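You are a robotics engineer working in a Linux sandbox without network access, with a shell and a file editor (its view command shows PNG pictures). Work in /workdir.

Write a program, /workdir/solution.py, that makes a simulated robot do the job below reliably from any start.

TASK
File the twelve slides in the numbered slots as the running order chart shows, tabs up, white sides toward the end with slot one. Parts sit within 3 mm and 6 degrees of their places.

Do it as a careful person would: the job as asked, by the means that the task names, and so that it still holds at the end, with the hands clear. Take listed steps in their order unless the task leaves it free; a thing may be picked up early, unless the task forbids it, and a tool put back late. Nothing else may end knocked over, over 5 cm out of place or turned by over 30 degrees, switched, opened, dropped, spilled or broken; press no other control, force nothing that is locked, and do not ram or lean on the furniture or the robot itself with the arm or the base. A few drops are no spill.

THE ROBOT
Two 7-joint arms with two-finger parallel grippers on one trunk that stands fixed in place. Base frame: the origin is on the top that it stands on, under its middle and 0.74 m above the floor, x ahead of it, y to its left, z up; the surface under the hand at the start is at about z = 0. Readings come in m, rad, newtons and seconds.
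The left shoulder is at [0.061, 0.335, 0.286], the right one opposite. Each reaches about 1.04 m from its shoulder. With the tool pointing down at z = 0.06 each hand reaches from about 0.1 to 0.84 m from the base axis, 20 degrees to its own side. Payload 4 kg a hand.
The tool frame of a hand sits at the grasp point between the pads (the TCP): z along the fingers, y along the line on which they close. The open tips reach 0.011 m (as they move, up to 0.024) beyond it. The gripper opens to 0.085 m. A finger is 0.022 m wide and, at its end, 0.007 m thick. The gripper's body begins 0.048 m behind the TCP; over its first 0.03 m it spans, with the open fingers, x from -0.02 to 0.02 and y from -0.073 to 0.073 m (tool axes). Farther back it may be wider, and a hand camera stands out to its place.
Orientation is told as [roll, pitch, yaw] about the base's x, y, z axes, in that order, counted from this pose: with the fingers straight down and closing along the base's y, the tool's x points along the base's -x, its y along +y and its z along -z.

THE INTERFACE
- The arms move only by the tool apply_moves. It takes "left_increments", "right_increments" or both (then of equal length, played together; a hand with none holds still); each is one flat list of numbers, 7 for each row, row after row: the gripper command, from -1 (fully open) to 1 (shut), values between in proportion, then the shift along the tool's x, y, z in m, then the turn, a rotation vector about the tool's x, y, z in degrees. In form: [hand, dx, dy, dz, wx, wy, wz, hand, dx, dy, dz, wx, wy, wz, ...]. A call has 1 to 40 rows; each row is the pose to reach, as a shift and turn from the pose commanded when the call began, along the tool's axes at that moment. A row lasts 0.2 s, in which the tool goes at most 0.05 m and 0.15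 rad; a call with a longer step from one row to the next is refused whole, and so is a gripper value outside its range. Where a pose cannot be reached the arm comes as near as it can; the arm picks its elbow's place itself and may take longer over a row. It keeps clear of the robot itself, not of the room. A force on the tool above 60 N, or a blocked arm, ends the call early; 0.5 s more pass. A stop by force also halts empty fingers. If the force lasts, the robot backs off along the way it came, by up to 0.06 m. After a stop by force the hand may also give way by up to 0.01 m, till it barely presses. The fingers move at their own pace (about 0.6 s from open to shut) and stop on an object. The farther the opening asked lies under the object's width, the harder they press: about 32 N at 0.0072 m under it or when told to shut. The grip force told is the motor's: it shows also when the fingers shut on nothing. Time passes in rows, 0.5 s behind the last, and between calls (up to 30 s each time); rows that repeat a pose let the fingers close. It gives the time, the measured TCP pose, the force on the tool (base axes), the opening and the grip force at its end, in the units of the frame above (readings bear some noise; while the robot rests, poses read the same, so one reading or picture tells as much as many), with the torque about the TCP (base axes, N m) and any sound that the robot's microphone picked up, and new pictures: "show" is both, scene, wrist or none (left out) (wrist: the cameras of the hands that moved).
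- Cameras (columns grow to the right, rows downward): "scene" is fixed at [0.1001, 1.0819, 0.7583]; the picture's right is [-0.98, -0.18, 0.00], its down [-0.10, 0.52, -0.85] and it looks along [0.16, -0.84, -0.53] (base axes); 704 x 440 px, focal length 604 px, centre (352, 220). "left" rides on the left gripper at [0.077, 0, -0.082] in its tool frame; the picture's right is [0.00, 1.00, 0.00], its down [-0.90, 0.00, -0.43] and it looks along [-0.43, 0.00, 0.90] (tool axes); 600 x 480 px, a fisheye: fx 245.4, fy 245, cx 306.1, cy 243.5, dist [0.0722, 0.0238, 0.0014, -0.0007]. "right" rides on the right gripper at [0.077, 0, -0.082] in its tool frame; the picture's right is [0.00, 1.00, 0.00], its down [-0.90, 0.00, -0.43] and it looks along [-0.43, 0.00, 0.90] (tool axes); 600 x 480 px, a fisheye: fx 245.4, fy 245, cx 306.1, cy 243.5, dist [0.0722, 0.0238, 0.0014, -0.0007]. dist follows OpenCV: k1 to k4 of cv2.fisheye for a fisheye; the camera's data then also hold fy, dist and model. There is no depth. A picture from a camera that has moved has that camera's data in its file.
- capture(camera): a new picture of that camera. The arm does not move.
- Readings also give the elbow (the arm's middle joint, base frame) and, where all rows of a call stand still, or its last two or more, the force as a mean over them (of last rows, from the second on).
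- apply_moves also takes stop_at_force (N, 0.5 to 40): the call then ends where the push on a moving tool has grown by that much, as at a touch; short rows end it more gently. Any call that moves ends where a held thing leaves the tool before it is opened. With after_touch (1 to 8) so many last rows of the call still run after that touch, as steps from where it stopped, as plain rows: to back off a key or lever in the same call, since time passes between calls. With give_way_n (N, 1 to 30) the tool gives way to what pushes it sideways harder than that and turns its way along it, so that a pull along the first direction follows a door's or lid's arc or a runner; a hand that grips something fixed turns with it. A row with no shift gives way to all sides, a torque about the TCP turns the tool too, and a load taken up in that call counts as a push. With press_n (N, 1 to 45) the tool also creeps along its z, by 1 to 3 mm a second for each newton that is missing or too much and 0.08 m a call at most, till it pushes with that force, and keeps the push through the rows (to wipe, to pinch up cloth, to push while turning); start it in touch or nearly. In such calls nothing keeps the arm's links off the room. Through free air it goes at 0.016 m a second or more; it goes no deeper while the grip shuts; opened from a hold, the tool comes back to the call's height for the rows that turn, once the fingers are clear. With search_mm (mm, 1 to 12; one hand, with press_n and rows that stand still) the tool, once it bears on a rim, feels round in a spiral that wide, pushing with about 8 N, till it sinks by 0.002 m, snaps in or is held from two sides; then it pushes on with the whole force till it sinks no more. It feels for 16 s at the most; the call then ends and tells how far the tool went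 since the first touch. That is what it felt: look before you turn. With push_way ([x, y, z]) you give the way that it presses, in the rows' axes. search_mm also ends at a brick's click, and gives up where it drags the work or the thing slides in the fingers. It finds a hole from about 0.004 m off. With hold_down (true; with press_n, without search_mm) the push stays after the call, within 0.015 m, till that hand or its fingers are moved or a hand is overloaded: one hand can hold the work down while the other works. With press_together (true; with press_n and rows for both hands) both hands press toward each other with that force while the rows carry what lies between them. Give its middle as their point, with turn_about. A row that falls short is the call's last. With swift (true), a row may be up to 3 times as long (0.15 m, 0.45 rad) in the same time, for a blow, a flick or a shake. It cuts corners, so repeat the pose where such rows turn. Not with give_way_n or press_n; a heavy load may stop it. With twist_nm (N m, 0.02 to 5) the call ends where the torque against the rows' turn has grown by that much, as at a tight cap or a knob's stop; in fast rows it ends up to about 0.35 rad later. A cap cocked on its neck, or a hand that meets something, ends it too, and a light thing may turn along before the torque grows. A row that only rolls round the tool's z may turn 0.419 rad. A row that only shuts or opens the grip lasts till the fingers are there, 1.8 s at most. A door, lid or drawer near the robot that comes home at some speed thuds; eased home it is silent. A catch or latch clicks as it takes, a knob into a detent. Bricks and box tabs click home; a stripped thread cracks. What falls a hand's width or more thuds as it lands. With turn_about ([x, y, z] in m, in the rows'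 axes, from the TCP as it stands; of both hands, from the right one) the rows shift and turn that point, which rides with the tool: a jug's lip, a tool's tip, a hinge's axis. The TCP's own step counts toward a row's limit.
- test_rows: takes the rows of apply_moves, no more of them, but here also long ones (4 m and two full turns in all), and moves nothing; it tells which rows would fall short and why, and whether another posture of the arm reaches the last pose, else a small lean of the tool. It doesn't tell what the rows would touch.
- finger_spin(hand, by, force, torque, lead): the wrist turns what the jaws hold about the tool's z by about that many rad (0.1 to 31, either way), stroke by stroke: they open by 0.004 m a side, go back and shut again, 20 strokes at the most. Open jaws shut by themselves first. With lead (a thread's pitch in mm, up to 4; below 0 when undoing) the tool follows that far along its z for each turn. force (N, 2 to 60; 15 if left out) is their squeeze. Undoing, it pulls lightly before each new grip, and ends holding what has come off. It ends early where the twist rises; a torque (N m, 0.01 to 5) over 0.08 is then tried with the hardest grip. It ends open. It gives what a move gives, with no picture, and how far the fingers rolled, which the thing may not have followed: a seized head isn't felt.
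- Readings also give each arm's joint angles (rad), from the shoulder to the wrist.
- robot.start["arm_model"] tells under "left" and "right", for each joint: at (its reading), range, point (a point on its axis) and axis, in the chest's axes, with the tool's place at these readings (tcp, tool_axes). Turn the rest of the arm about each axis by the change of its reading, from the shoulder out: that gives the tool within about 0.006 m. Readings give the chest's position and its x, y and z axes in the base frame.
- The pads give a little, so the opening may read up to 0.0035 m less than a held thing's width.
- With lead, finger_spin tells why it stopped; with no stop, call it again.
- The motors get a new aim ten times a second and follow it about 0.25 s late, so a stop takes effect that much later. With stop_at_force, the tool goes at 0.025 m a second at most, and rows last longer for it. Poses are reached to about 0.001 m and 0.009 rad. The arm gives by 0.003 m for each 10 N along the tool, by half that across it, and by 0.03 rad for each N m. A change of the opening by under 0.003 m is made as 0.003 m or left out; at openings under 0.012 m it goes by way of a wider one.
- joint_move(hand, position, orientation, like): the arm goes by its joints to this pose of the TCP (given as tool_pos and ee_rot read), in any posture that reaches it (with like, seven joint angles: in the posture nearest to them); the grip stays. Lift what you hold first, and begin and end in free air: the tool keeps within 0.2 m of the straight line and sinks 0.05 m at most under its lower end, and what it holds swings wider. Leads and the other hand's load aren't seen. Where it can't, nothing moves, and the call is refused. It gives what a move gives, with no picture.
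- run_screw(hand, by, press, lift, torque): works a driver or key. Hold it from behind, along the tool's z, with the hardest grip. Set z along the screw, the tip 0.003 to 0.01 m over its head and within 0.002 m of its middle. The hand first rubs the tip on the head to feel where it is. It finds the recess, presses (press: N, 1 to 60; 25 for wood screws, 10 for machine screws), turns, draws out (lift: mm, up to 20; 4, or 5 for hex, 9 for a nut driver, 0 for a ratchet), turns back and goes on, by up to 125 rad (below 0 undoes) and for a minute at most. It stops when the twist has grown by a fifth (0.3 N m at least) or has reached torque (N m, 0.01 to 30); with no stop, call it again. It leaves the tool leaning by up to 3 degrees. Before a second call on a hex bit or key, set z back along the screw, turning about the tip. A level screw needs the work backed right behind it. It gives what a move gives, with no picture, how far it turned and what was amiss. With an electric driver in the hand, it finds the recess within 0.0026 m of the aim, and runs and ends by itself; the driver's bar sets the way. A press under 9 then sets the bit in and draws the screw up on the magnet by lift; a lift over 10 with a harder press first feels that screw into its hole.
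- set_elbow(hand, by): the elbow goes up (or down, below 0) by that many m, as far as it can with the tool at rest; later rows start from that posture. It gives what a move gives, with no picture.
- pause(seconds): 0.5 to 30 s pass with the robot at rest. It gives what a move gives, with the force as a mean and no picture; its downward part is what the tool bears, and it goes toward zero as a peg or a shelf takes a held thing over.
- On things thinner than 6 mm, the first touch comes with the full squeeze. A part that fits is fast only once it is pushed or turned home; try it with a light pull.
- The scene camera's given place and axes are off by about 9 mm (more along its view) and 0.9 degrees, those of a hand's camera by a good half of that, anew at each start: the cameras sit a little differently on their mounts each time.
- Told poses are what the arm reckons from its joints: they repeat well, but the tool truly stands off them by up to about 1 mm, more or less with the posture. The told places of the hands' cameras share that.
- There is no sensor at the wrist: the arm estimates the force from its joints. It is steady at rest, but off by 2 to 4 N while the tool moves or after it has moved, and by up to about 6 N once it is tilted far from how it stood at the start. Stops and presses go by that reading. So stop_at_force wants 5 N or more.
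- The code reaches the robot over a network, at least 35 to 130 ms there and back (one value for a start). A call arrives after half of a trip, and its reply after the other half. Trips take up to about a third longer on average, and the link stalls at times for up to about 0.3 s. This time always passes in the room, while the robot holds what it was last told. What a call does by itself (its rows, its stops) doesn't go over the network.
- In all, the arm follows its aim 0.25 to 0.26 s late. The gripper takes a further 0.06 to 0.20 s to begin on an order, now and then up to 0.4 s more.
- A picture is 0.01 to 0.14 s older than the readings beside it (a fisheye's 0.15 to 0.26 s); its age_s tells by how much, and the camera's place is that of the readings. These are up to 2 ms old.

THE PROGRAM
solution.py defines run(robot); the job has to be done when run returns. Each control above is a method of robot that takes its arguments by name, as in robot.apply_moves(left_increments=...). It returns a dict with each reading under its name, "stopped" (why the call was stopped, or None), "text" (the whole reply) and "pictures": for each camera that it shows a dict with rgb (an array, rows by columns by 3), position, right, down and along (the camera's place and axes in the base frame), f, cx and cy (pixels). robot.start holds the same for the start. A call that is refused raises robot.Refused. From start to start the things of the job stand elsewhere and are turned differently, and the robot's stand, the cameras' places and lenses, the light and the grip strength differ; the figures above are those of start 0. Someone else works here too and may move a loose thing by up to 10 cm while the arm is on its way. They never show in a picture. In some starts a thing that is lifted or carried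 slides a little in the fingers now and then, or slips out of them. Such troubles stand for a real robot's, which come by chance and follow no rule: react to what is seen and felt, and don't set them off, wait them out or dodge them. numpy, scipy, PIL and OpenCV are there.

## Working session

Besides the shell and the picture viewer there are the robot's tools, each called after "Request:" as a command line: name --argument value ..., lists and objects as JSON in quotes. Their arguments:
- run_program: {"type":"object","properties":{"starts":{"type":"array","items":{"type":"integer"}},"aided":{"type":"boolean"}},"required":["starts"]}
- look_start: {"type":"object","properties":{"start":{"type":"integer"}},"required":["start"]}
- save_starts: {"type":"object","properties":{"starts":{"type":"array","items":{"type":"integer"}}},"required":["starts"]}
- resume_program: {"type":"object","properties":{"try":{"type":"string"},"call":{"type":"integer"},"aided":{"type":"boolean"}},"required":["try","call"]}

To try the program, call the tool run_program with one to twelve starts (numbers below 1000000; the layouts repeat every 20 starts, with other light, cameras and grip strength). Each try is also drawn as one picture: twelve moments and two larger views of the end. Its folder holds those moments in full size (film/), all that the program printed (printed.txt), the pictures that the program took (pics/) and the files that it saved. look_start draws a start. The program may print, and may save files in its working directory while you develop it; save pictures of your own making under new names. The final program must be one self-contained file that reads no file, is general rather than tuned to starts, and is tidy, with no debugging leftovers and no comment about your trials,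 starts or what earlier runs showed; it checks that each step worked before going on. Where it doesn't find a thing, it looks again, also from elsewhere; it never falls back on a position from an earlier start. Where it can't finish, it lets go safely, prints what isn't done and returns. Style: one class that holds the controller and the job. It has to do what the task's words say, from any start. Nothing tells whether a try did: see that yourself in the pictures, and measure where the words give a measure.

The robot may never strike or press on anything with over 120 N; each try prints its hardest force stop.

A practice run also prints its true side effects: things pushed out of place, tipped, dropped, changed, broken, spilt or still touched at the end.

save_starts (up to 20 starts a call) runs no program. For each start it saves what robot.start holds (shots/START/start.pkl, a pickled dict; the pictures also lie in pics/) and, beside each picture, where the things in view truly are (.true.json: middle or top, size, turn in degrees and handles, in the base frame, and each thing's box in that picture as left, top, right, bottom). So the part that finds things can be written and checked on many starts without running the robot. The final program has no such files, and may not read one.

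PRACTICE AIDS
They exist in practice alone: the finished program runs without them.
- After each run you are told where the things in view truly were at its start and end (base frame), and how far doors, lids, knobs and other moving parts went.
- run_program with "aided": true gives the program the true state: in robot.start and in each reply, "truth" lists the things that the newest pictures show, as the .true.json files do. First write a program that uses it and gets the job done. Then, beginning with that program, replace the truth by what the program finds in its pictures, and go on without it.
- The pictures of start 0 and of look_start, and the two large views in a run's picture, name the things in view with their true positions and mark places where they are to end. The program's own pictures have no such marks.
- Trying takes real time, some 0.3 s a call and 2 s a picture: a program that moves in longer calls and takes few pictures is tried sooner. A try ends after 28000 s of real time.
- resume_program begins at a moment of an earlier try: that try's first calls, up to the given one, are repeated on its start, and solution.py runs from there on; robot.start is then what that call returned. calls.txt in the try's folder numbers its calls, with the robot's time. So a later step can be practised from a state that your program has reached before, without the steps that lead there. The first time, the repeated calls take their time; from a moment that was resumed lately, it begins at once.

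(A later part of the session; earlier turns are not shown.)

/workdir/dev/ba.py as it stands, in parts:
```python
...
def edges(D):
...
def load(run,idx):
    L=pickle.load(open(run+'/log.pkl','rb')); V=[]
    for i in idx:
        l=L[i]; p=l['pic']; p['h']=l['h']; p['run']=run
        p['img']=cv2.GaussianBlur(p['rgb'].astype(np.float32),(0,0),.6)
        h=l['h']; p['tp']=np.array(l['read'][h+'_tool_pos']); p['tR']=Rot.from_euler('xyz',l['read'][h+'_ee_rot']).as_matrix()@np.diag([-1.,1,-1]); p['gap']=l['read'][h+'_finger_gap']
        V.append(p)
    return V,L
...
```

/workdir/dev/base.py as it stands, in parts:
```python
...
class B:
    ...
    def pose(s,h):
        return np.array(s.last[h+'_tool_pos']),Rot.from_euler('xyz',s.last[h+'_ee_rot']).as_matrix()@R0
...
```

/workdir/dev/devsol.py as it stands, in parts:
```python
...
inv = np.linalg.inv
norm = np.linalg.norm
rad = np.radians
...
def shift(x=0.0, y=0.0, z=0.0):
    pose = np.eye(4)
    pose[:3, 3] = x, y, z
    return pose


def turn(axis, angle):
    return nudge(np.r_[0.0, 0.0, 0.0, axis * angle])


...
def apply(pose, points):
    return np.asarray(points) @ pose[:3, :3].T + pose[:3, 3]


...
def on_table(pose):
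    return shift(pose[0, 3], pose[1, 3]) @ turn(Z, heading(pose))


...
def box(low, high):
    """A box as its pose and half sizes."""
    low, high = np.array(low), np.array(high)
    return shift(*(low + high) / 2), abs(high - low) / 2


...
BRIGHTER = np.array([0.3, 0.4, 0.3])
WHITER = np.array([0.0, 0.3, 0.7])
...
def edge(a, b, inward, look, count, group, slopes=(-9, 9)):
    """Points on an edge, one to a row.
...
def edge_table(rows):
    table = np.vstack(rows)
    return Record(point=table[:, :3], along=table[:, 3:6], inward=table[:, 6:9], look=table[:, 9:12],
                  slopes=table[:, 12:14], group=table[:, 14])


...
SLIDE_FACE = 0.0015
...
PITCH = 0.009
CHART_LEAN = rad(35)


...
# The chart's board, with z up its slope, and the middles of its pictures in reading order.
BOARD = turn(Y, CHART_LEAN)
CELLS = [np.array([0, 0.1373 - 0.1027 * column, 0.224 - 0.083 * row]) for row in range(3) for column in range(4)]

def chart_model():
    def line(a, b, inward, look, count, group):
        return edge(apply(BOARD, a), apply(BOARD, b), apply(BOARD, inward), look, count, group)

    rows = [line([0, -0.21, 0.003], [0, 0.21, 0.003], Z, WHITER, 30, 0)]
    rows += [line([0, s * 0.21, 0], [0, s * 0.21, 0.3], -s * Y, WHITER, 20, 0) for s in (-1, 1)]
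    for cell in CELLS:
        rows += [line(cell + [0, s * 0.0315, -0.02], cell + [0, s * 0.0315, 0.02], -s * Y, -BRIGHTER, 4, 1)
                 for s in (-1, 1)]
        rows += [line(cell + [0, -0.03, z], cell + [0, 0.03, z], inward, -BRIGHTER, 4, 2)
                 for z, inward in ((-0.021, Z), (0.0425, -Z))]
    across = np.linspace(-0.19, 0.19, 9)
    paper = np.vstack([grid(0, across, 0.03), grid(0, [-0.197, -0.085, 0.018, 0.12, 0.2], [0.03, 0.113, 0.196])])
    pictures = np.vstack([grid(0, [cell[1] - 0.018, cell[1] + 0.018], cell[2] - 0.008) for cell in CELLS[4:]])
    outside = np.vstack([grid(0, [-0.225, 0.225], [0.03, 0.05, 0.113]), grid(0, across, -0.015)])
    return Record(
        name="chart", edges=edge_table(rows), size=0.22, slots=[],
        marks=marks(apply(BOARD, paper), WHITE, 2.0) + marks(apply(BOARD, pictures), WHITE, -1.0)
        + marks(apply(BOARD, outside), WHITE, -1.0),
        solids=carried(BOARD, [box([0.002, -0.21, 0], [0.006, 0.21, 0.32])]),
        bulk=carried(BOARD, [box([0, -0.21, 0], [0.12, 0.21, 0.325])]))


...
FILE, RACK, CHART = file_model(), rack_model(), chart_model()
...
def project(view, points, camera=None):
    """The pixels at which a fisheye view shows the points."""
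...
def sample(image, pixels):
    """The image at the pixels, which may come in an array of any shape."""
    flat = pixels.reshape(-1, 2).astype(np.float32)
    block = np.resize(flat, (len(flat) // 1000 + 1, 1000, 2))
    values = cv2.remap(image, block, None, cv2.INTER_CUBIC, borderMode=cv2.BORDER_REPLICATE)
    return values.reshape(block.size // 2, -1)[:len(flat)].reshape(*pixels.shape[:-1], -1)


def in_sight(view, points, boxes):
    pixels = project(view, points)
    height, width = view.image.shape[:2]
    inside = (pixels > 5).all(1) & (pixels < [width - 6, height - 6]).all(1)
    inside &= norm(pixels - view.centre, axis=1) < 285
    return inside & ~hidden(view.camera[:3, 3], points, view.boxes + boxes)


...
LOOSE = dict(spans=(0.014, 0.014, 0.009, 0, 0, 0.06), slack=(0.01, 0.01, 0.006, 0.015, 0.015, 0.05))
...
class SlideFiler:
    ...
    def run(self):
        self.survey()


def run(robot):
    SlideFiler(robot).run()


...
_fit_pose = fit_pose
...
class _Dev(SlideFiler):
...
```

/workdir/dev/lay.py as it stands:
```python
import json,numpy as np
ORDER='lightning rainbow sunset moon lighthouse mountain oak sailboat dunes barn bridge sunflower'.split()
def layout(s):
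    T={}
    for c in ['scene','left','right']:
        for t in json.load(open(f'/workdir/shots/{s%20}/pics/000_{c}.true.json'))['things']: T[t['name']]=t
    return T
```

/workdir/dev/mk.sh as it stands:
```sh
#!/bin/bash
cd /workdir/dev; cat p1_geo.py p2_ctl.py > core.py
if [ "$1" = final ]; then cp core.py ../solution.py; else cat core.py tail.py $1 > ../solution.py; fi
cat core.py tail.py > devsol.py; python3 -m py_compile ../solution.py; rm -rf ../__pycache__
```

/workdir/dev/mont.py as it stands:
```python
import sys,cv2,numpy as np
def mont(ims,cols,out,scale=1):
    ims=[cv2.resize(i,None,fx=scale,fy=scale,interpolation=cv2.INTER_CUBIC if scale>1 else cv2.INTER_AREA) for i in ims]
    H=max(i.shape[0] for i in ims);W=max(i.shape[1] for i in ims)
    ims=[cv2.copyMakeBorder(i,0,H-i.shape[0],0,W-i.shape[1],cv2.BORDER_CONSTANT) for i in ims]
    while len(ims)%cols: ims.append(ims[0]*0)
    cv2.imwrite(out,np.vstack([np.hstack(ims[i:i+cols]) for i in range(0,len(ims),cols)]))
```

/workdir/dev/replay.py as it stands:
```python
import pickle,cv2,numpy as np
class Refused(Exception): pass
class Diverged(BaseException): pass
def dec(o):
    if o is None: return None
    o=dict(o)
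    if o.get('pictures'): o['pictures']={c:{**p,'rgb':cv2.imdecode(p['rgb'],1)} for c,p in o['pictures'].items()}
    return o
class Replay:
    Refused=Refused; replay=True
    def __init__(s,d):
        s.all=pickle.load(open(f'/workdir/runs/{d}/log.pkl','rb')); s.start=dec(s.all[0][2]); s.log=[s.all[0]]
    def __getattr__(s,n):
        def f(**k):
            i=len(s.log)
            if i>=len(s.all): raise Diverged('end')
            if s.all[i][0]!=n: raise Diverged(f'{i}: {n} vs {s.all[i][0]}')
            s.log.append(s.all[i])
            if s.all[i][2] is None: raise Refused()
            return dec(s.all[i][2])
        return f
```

View /tmp/m.png

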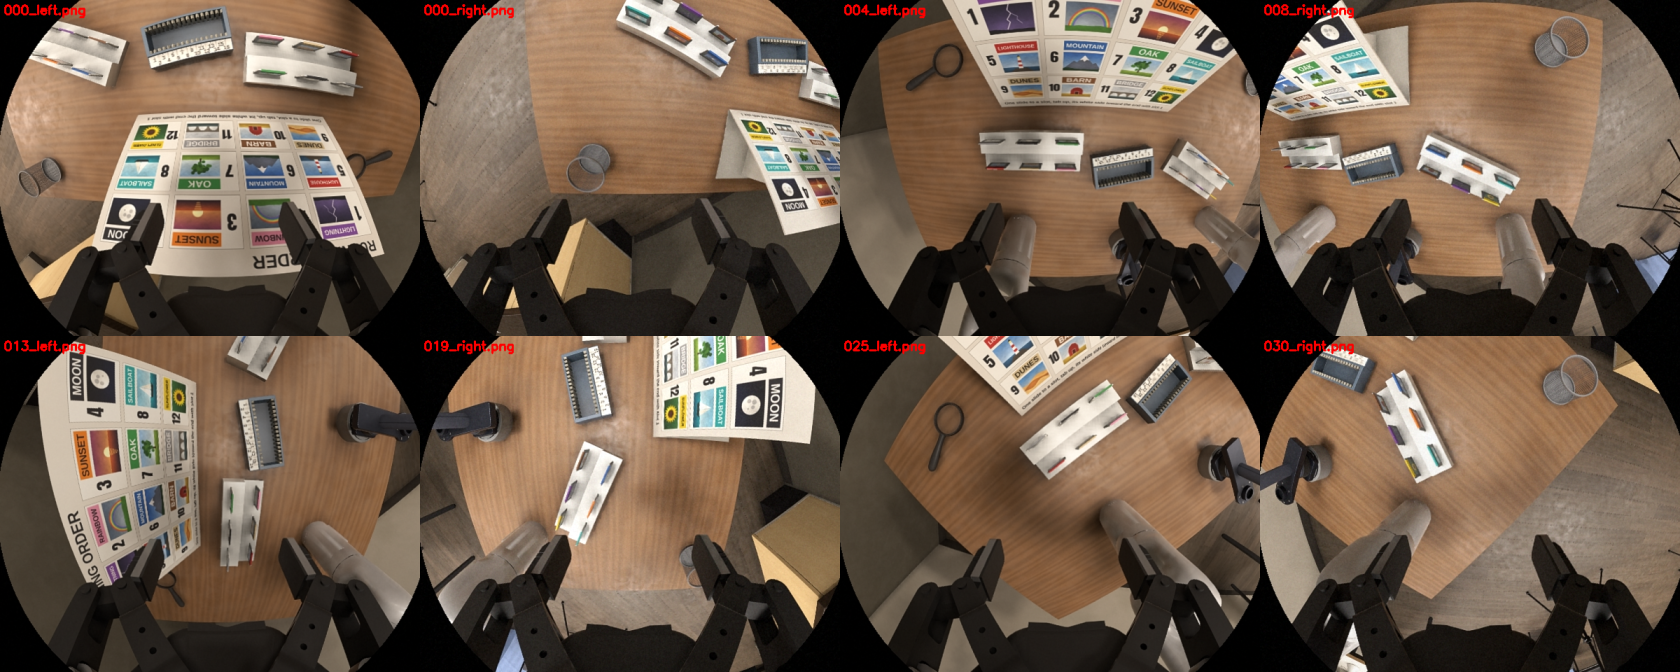

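```bash
cd /workdir/dev; cat > mkviews.py <<'E'
# replay surveys -> views with calibrated cameras
import sys,pickle,importlib,io,contextlib
import numpy as np
import devsol as S
from replay import *
out={}
for d in sys.argv[1:]:
    r=Replay(d); S._Dev.views=[]
    with contextlib.redirect_stdout(io.StringIO()):
        j=S._Dev(r)
        try: j.run()
        except (Diverged,RuntimeError) as e: print(e,file=sys.stderr)
    for v in j.views:
        v.fits=[]
    out[d]=dict(views=j.views,mount=j.mount,racks=[k.pose for k in j.racks],rackviews=[[v.no for v in getattr(k,'views',[])] for k in j.racks],chart=j.chart and j.chart.pose,file=j.file and j.file.pose,chartviews=[v.no for v in getattr(j,'chart_views',[]) if v])
    print(d,len(j.views),out[d]['chartviews'])
pickle.dump(out,open('/tmp/views.pkl','wb'))
E
python3 mkviews.py 007_start2 008_start0 008_start3 008_start5 008_start8 008_start11 008_start15
cat > c1.py <<'E'
import pickle,numpy as np,cv2
import devsol as S
from devsol import *
from lay import *
from mont import mont
D=pickle.load(open('/tmp/views.pkl','rb'))
ims=[]
for d,o in D.items():
    T=layout(int(d.split('start')[1]))['running order chart']; 
    if not ims: print(T)
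    for v in o['views']:
        if v.no in o['chartviews']:
            f=S._fit_pose(v,CHART,o['chart'],lambda p:[],**LOOSE)
            print(d,v.hand,round(f.support,2),round(f.share,2),np.round(f.pose[:3,3],4),np.degrees(Rotation.from_matrix(f.pose[:3,:3]).as_euler('xyz')).round(2))
            ys=np.arange(0.23,-0.23,-0.0005);zs=np.arange(0.34,-0.02,-0.0005)
            P=np.stack([np.zeros((len(zs),len(ys))),*np.meshgrid(ys,zs)],-1)
            im=sample(v.image,project(v,apply(f.pose@BOARD,P))).clip(0,255).astype(np.uint8)[...,::-1].copy()
            for p in apply(inv(BOARD),CHART.edges.point): cv2.circle(im,(int((0.23-p[1])/0.0005),int((0.34-p[2])/0.0005)),2,(0,0,255),-1)
            ims.append(im)
mont(ims[:4],2,'/tmp/m.png')
E
python3 c1.py
```

```text
007_start2 17 [25, 49]
008_start0 18 [25, 47]
008_start3 18 [25, 47]
008_start5 18 [25, 47]
008_start8 20 [33, 58]
008_start11 18 [25, 47]
008_start15 8 []
{'name': 'running order chart', 'centre': [0.6, 0.084, 0.133], 'size': [0.42, 0.193, 0.265], 'yaw': -90.0, 'tilt': 0, 'foot_top_z': [0.0, 0.265], 'box': [307, 226, 609, 452]}
007_start2 left 0.54 0.71 [ 5.013e-01  8.820e-02 -4.000e-04] [-0.02 -3.44 -0.35]
007_start2 right 0.61 0.7 [0.5039 0.0869 0.0017] [ 0.02 -3.2  -0.36]
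008_start0 left 0.53 0.71 [0.57   0.1032 0.0006] [ 0.02 -3.56 -4.07]
008_start0 right 0.57 0.67 [0.5697 0.1045 0.0011] [ 0.04 -2.77 -4.  ]
008_start3 left 0.58 0.73 [ 0.5662 -0.0753  0.0008] [-0.21 -3.66 -6.27]
008_start3 right 0.57 0.72 [ 0.5656 -0.0739  0.0012] [-0.1  -3.26 -6.27]
008_start5 left 0.52 0.69 [0.4882 0.0507 0.0009] [-0.12 -3.34 11.77]
008_start5 right 0.61 0.7 [0.4868 0.0496 0.0016] [-0.08 -3.33 11.84]
008_start8 left 0.55 0.69 [0.4674 0.0844 0.0006] [ 0.02 -3.55 -4.11]
008_start8 right 0.65 0.72 [0.4683 0.0848 0.0016] [-0.01 -3.18 -3.89]
008_start11 left 0.53 0.69 [ 0.4705 -0.0385  0.001 ] [-0.09 -3.32  2.96]
008_start11 right 0.64 0.72 [ 0.4697 -0.0395  0.0011] [-0.09 -3.07  3.06]the chart, the two racks and the file were not all found
```

View /tmp/m.png

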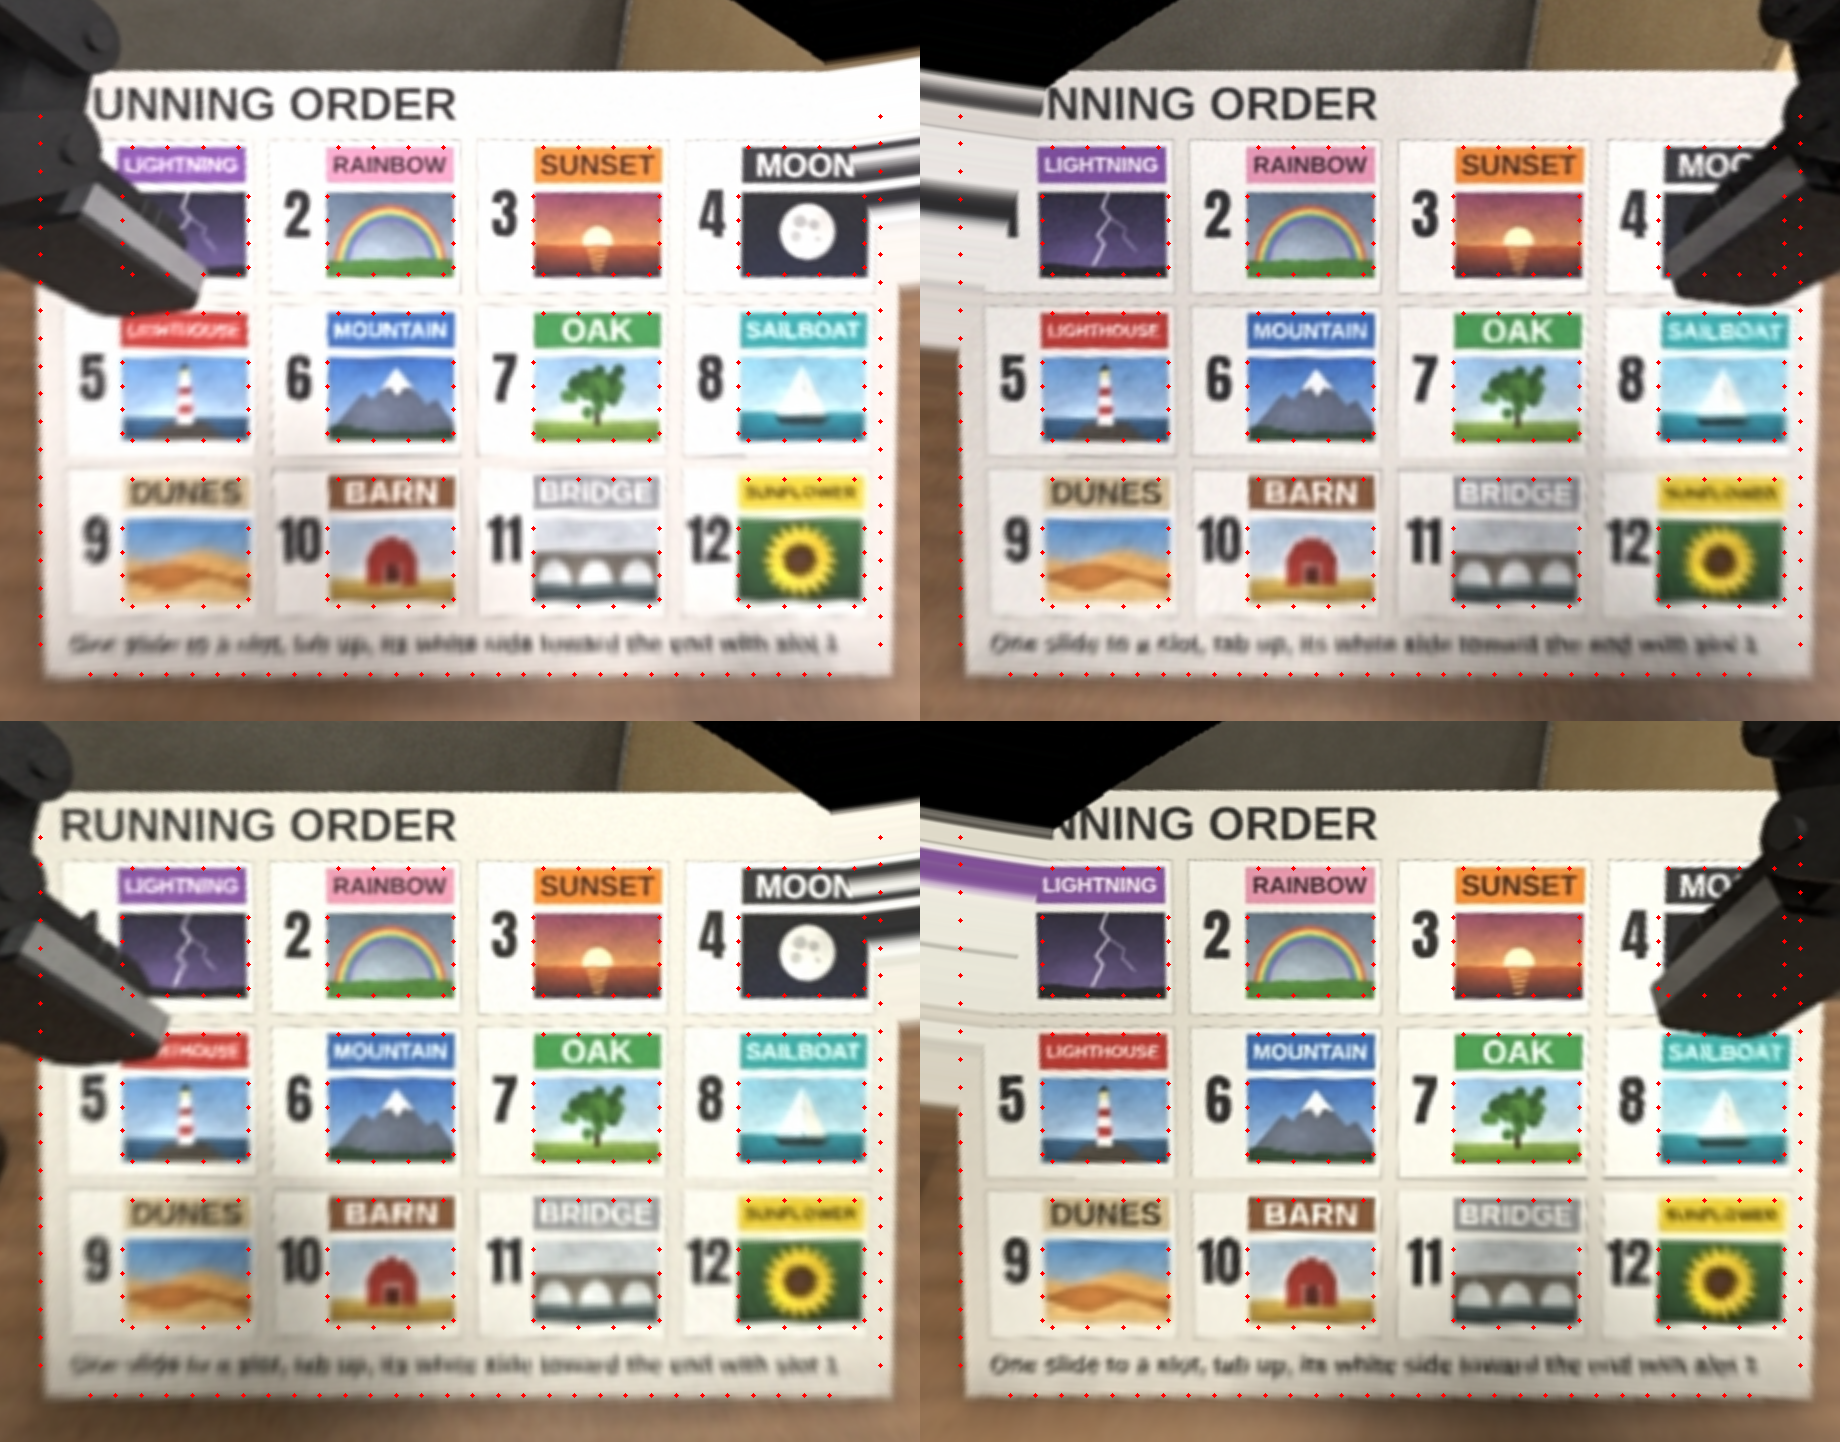

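```bash
cd /workdir/dev; cat > c2.py <<'E'
import pickle,numpy as np,cv2
import devsol as S
from devsol import *
from lay import *
from mont import mont
D=pickle.load(open('/tmp/views.pkl','rb'))
S.BOARD=turn(Y,rad(30))
acc=[]
ys=np.arange(0.23,-0.23,-0.0005);zs=np.arange(0.32,-0.02,-0.0005)
P=np.stack([np.zeros((len(zs),len(ys))),*np.meshgrid(ys,zs)],-1)
for d,o in D.items():
    T=layout(int(d.split('start')[1]))['running order chart']; 
    pose=shift(*T['centre'][:2])@turn(Z,rad(T['yaw']+90))@shift(-0.0965,0,0)
    ims=[];ws=[]
    for v in o['views']:
        if v.no in o['chartviews']:
            W=apply(pose@S.BOARD,P)
            ims.append(sample(v.image,project(v,W))); ws.append(in_sight(v,W.reshape(-1,3),[]).reshape(*W.shape[:2],1)+1e-3)
    if ims: acc.append((sum(i*w for i,w in zip(ims,ws))/sum(ws)).clip(0,255).astype(np.uint8)[...,::-1].copy())
mont(acc[:4],2,'/tmp/m.png')
E
python3 c2.py
```

```text
(no output)
```

View /tmp/m.png

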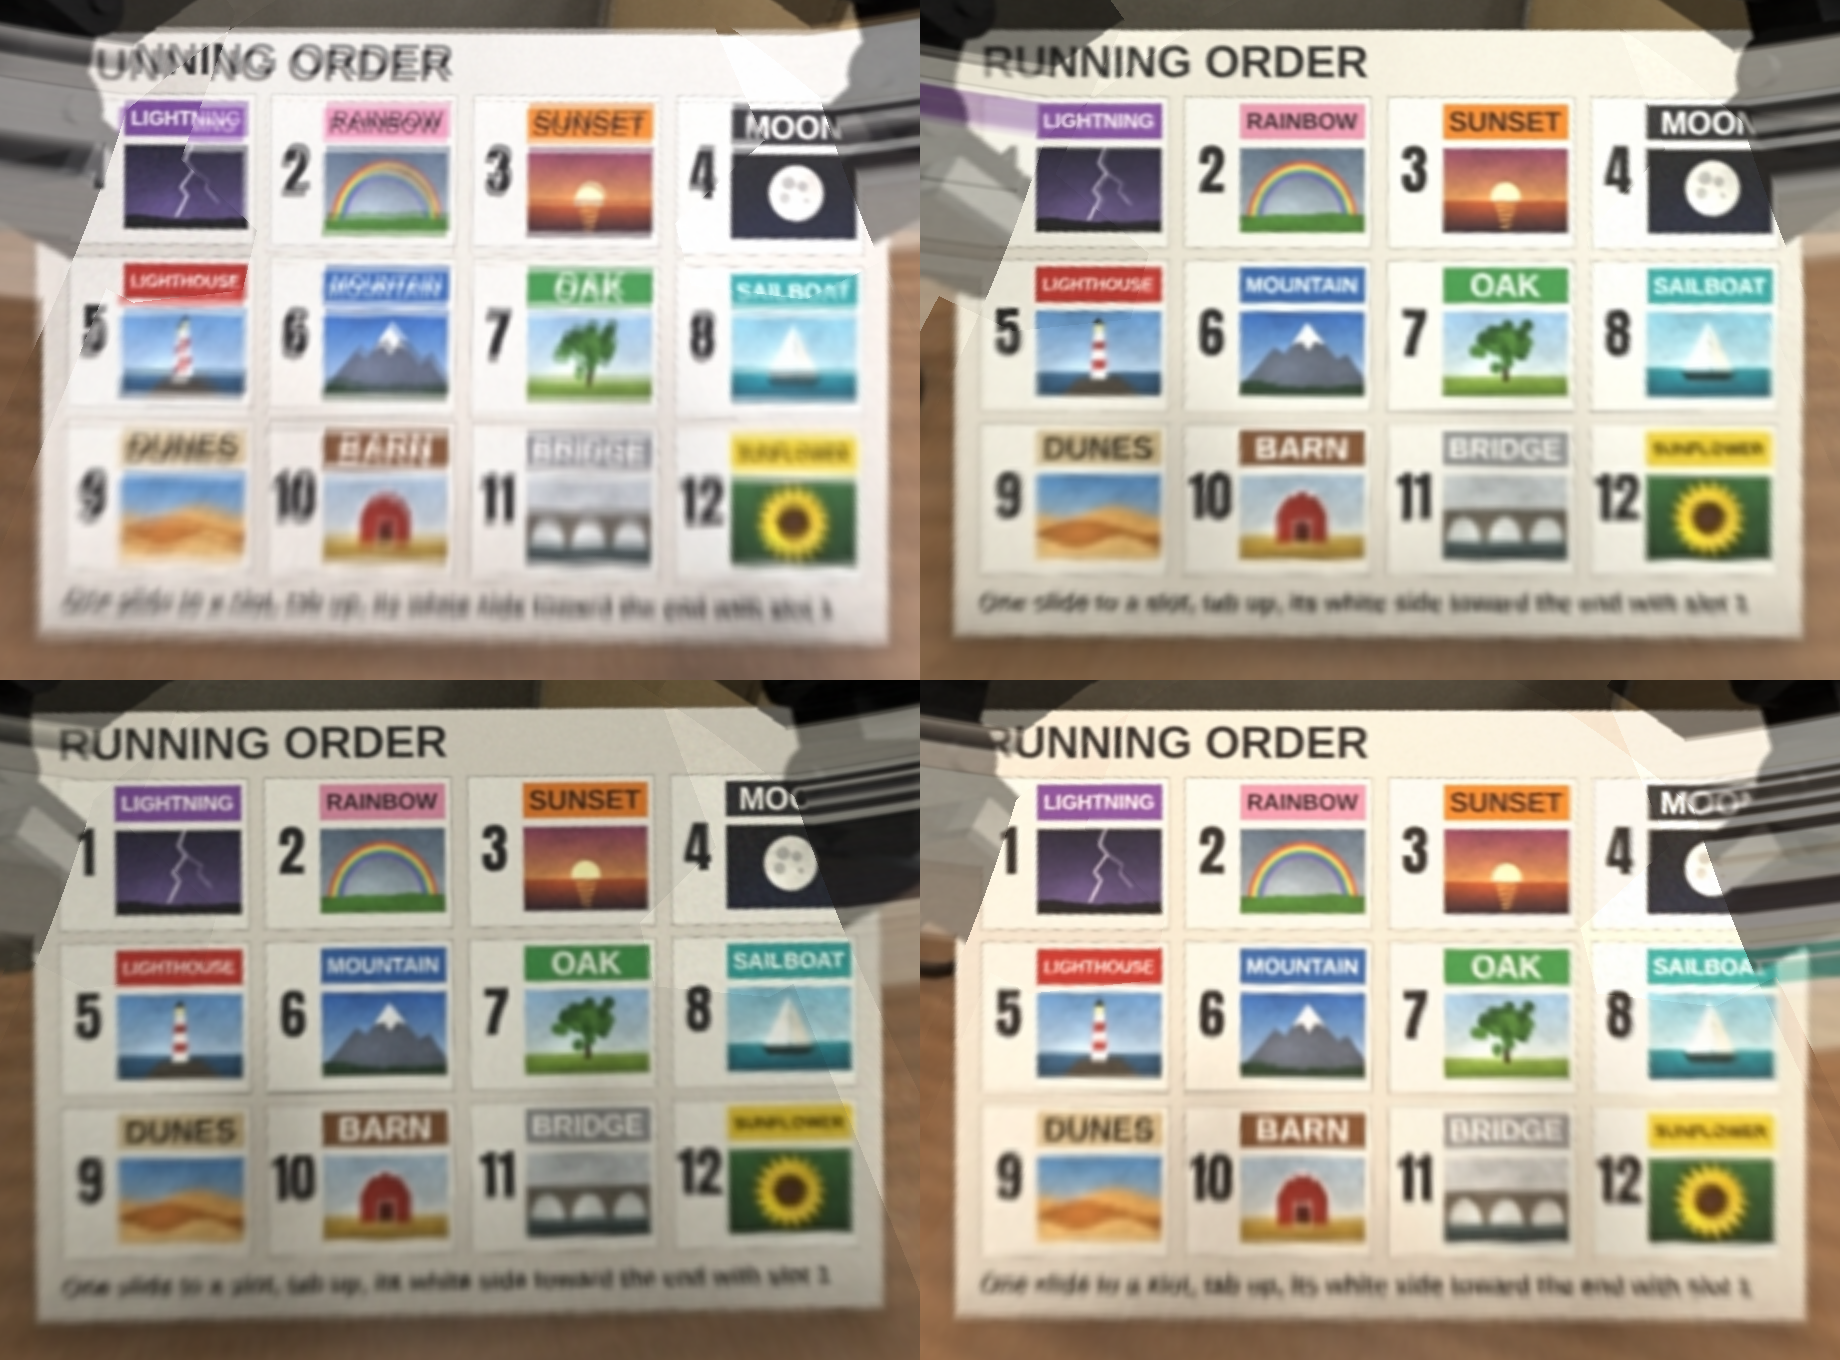

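```bash
cd /workdir/dev; cat > c3.py <<'E'
import pickle,numpy as np,cv2
import devsol as S
from devsol import *
from lay import *
from scipy.optimize import least_squares
D=pickle.load(open('/tmp/views.pkl','rb'))
def model(p):
    lean,y0,dy,z0,dz,hw,pb,ht,W,bot=p
    B=turn(Y,lean)
    def line(a, b, inward, look, count, group):
        return edge(apply(B, a), apply(B, b), apply(B, inward), look, count, group)
    rows=[line([0, -W, bot], [0, W, bot], Z, WHITER, 30, 0)]+[line([0, s*W, 0], [0, s * W, 0.3], -s * Y, WHITER, 20, 0) for s in (-1, 1)]
    for r in range(3):
        for c in range(4):
            cell=np.array([0,y0-dy*c,z0-dz*r])
            rows += [line(cell + [0, s * hw, -0.02], cell + [0, s * hw, 0.02], -s * Y, -BRIGHTER, 4, 1) for s in (-1, 1)]
            rows += [line(cell + [0, -0.03, z], cell + [0, 0.03, z], inward, -BRIGHTER, 4, 2) for z, inward in ((pb, Z), (ht, -Z))]
    return Record(name='c',edges=edge_table(rows))
p=np.array([rad(30),.139,.101,.2225,.0812,.031,-.021,.043,.21,0.0])
for it in range(3):
    M=model(p); obs=[]; poses=[]
    for k,(d,o) in enumerate(D.items()):
        if not o['chartviews']: continue
        for v in o['views']:
            if v.no in o['chartviews']:
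                f=S._fit_pose(v,M,o['chart'],lambda p:[],**LOOSE)
                idx=[np.argmin(norm(M.edges.point-q,axis=1)) for q in f.matches.points]
                obs.append((v,f.matches,idx,len(poses)))
                if it==2: print(d,round(f.support,2),round(f.share,2),np.round(f.pose[:3,3],4),np.degrees(Rotation.from_matrix(f.pose[:3,:3]).as_euler('xyz')).round(2))
        poses.append(on_table(f.pose))
    def res(x):
        P=model(np.r_[x[:9],0]).edges.point; out=[]
        for v,m,idx,k in obs:
            e=x[10+3*k:13+3*k]; pose=poses[k]@shift(e[0],e[1],x[9])@turn(Z,e[2])
            out.append(((project(v,apply(pose,P[idx]))-m.pixels)*m.normals).sum(1))
        return np.concatenate(out)
    r=least_squares(res,np.r_[p[:9],0,np.zeros(3*len(poses))],loss='cauchy',f_scale=0.5,x_scale=0.001)
    p=np.r_[r.x[:9],0]; print(np.degrees(p[0]),np.round(r.x[1:10]*1000,1),np.median(abs(r.fun)))
E
python3 c3.py
```

```text
29.918632075820213 [ 1.392e+02  1.010e+02  2.005e+02  8.130e+01  3.100e+01 -2.000e-01
  6.370e+01  2.105e+02  4.600e+00] 0.2792076192382816
29.932192744773676 [137.5  99.8 174.5  80.2  30.6  23.2  86.2 207.7   9.8] 0.26944893530285796
007_start2 0.53 0.79 [0.5011 0.0839 0.0088] [ 0.09  0.09 -0.26]
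007_start2 0.53 0.8 [0.5038 0.0828 0.0103] [ 0.07  0.17 -0.4 ]
008_start0 0.5 0.8 [0.5695 0.0989 0.0093] [ 0.12 -0.03 -4.02]
008_start0 0.57 0.82 [0.5691 0.1002 0.0098] [ 0.17  0.22 -4.02]
008_start3 0.51 0.8 [ 0.5654 -0.0791  0.0095] [-0.15 -0.14 -6.31]
008_start3 0.52 0.81 [ 0.565  -0.0779  0.0098] [-0.07  0.16 -6.35]
008_start5 0.51 0.79 [0.4888 0.0469 0.0094] [-0.05  0.09 11.77]
008_start5 0.53 0.8 [0.4875 0.0457 0.0101] [-1.000e-02  1.600e-01  1.186e+01]
008_start8 0.52 0.81 [0.4669 0.0801 0.0094] [ 0.14 -0.02 -4.  ]
008_start8 0.55 0.81 [0.4677 0.0806 0.0101] [ 0.14  0.   -3.88]
008_start11 0.5 0.8 [ 0.4705 -0.0425  0.0094] [-0.04 -0.05  3.03]
008_start11 0.51 0.8 [ 0.4697 -0.0435  0.0098] [-0.07  0.19  3.04]
29.91928643486794 [136.5  99.1 149.1  79.6  30.4  47.  109.5 206.1  12.8] 0.25957103786386904
```

```bash
cd /workdir/dev; sed -i 's/    B=turn(Y,lean)/    B=shift(z=0.003)@turn(Y,rad(30)); pb=-0.0207/; s/shift(e\[0\],e\[1\],x\[9\])/shift(e[0],e[1],0)/' c3.py; python3 c3.py
```

```text
4.58219525977252 [139.8 101.4 221.8  81.6  31.1  -4.   43.4 211.4 454.5] 0.2851401445557239
291.8988278682714 [ 139.8  101.4  221.8   81.6   31.1 7167.7   43.4  211.4 9858.9] 0.28746222209331385
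007_start2 0.96 0.98 [ 0.5024  0.084  -0.0012] [ 0.03  0.02 -0.29]
007_start2 0.98 0.99 [5.051e-01 8.290e-02 5.000e-04] [ 0.07  0.09 -0.42]
008_start0 0.99 1.0 [ 5.71e-01  9.90e-02 -5.00e-04] [ 0.06 -0.1  -4.05]
008_start0 0.99 1.0 [5.707e-01 1.003e-01 1.000e-04] [ 0.13  0.14 -4.04]
008_start3 0.98 0.99 [ 5.668e-01 -7.940e-02 -3.000e-04] [-0.2  -0.19 -6.33]
008_start3 0.98 0.99 [ 0.5664 -0.0781  0.    ] [-0.08  0.09 -6.36]
008_start5 0.96 0.98 [ 4.902e-01  4.700e-02 -2.000e-04] [-1.100e-01  1.000e-02  1.175e+01]
008_start5 0.98 0.99 [4.889e-01 4.590e-02 4.000e-04] [-0.03  0.07 11.84]
008_start8 0.99 1.0 [ 0.4683  0.0801 -0.0005] [ 0.09 -0.08 -4.02]
008_start8 0.99 1.0 [4.693e-01 8.060e-02 3.000e-04] [ 0.09 -0.08 -3.91]
008_start11 1.0 1.0 [ 4.721e-01 -4.260e-02 -3.000e-04] [-0.1 -0.1  3. ]
008_start11 1.0 1.0 [ 4.712e-01 -4.350e-02  1.000e-04] [-0.08  0.1   3.03]
7057.9960034616115 [1.398000e+02 1.014000e+02 2.218000e+02 8.160000e+01 3.110000e+01
 1.333097e+05 4.340000e+01 2.114000e+02 1.044190e+04] 0.28603387552434845
```

```bash
cd /workdir/dev; python3 - <<'E'
s=open('p1_geo.py').read()
s=s.replace("CHART_LEAN = rad(35)\n","")
s=s.replace("BOARD = turn(Y, CHART_LEAN)","BOARD = shift(z=0.003) @ turn(Y, rad(30))")
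s=s.replace("0.1373 - 0.1027 * column, 0.224 - 0.083 * row","0.1398 - 0.1014 * column, 0.2218 - 0.0816 * row")
s=s.replace("line([0, -0.21, 0.003], [0, 0.21, 0.003], Z","line([0, -0.21, 0], [0, 0.21, 0], Z")
s=s.replace("line([0, s * 0.21, 0], [0, s * 0.21, 0.3]","line([0, s * 0.2114, 0], [0, s * 0.2114, 0.3]")
s=s.replace("s * 0.0315, -0.02], cell + [0, s * 0.0315, 0.02]","s * 0.0311, -0.02], cell + [0, s * 0.0311, 0.02]")
s=s.replace("((-0.021, Z), (0.0425, -Z))","((-0.0207, Z), (0.0434, -Z))")
s=s.replace("box([0.002, -0.21, 0], [0.006, 0.21, 0.32])","box([0.002, -0.21, 0], [0.006, 0.21, 0.3])").replace("box([0, -0.21, 0], [0.12, 0.21, 0.325])","box([0, -0.212, 0], [0.12, 0.212, 0.305])")
open('p1_geo.py','w').write(s)
E
./mk.sh; sed -n 1,30p t5.py
cat > i1.py <<'E'
import pickle,numpy as np,cv2,sys
import devsol as S
from devsol import *
from mont import mont
D=pickle.load(open('/tmp/views.pkl','rb'))
o=D[sys.argv[1]]
ys=np.arange(0.03,-0.03,-0.0005);zs=np.arange(0.032,-0.022,-0.0005)
ims=[]
for pose,nos in zip(o['racks'],o['rackviews']):
    for v in o['views']:
        if v.no in nos:
            row=[]
            for sl in RACK.slots:
                p=pose@sl; x=np.sign(apply(inv(p),v.camera[:3,3])[0])*SLIDE_FACE
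                P=np.stack([np.full((len(zs),len(ys)),x),*np.meshgrid(ys,zs)],-1)
                row.append(sample(v.image,project(v,apply(p,P))).clip(0,255).astype(np.uint8)[...,::-1].copy())
            ims.append(np.hstack(row))
mont([ims[i//2+5*(i%2)] for i in range(10)],2,'/tmp/m.png',1.2)
E
python3 i1.py 008_start3
```

```text
import devsol as S, pickle, numpy as np, time, sys
from lay import *
from types import SimpleNamespace as R
S._VERB=False
for s in range(20):
    st=pickle.load(open(f'../shots/{s}/start.pkl','rb')); j=S.SlideFiler(R(start=st)); T=layout(s)
    views=[j.look(h,st['pictures'][h]) for h in S.HANDS]; t=time.time()
    j.find_chart(views); c=T.get('running order chart')
    print(s, None if j.chart is None else (np.round(S.apply(j.chart.pose,[.0965,0,0])[:2],3),round(np.degrees(S.heading(j.chart.pose))-90,1)), c and (c['centre'][:2],c['yaw']), round(time.time()-t,1))
```

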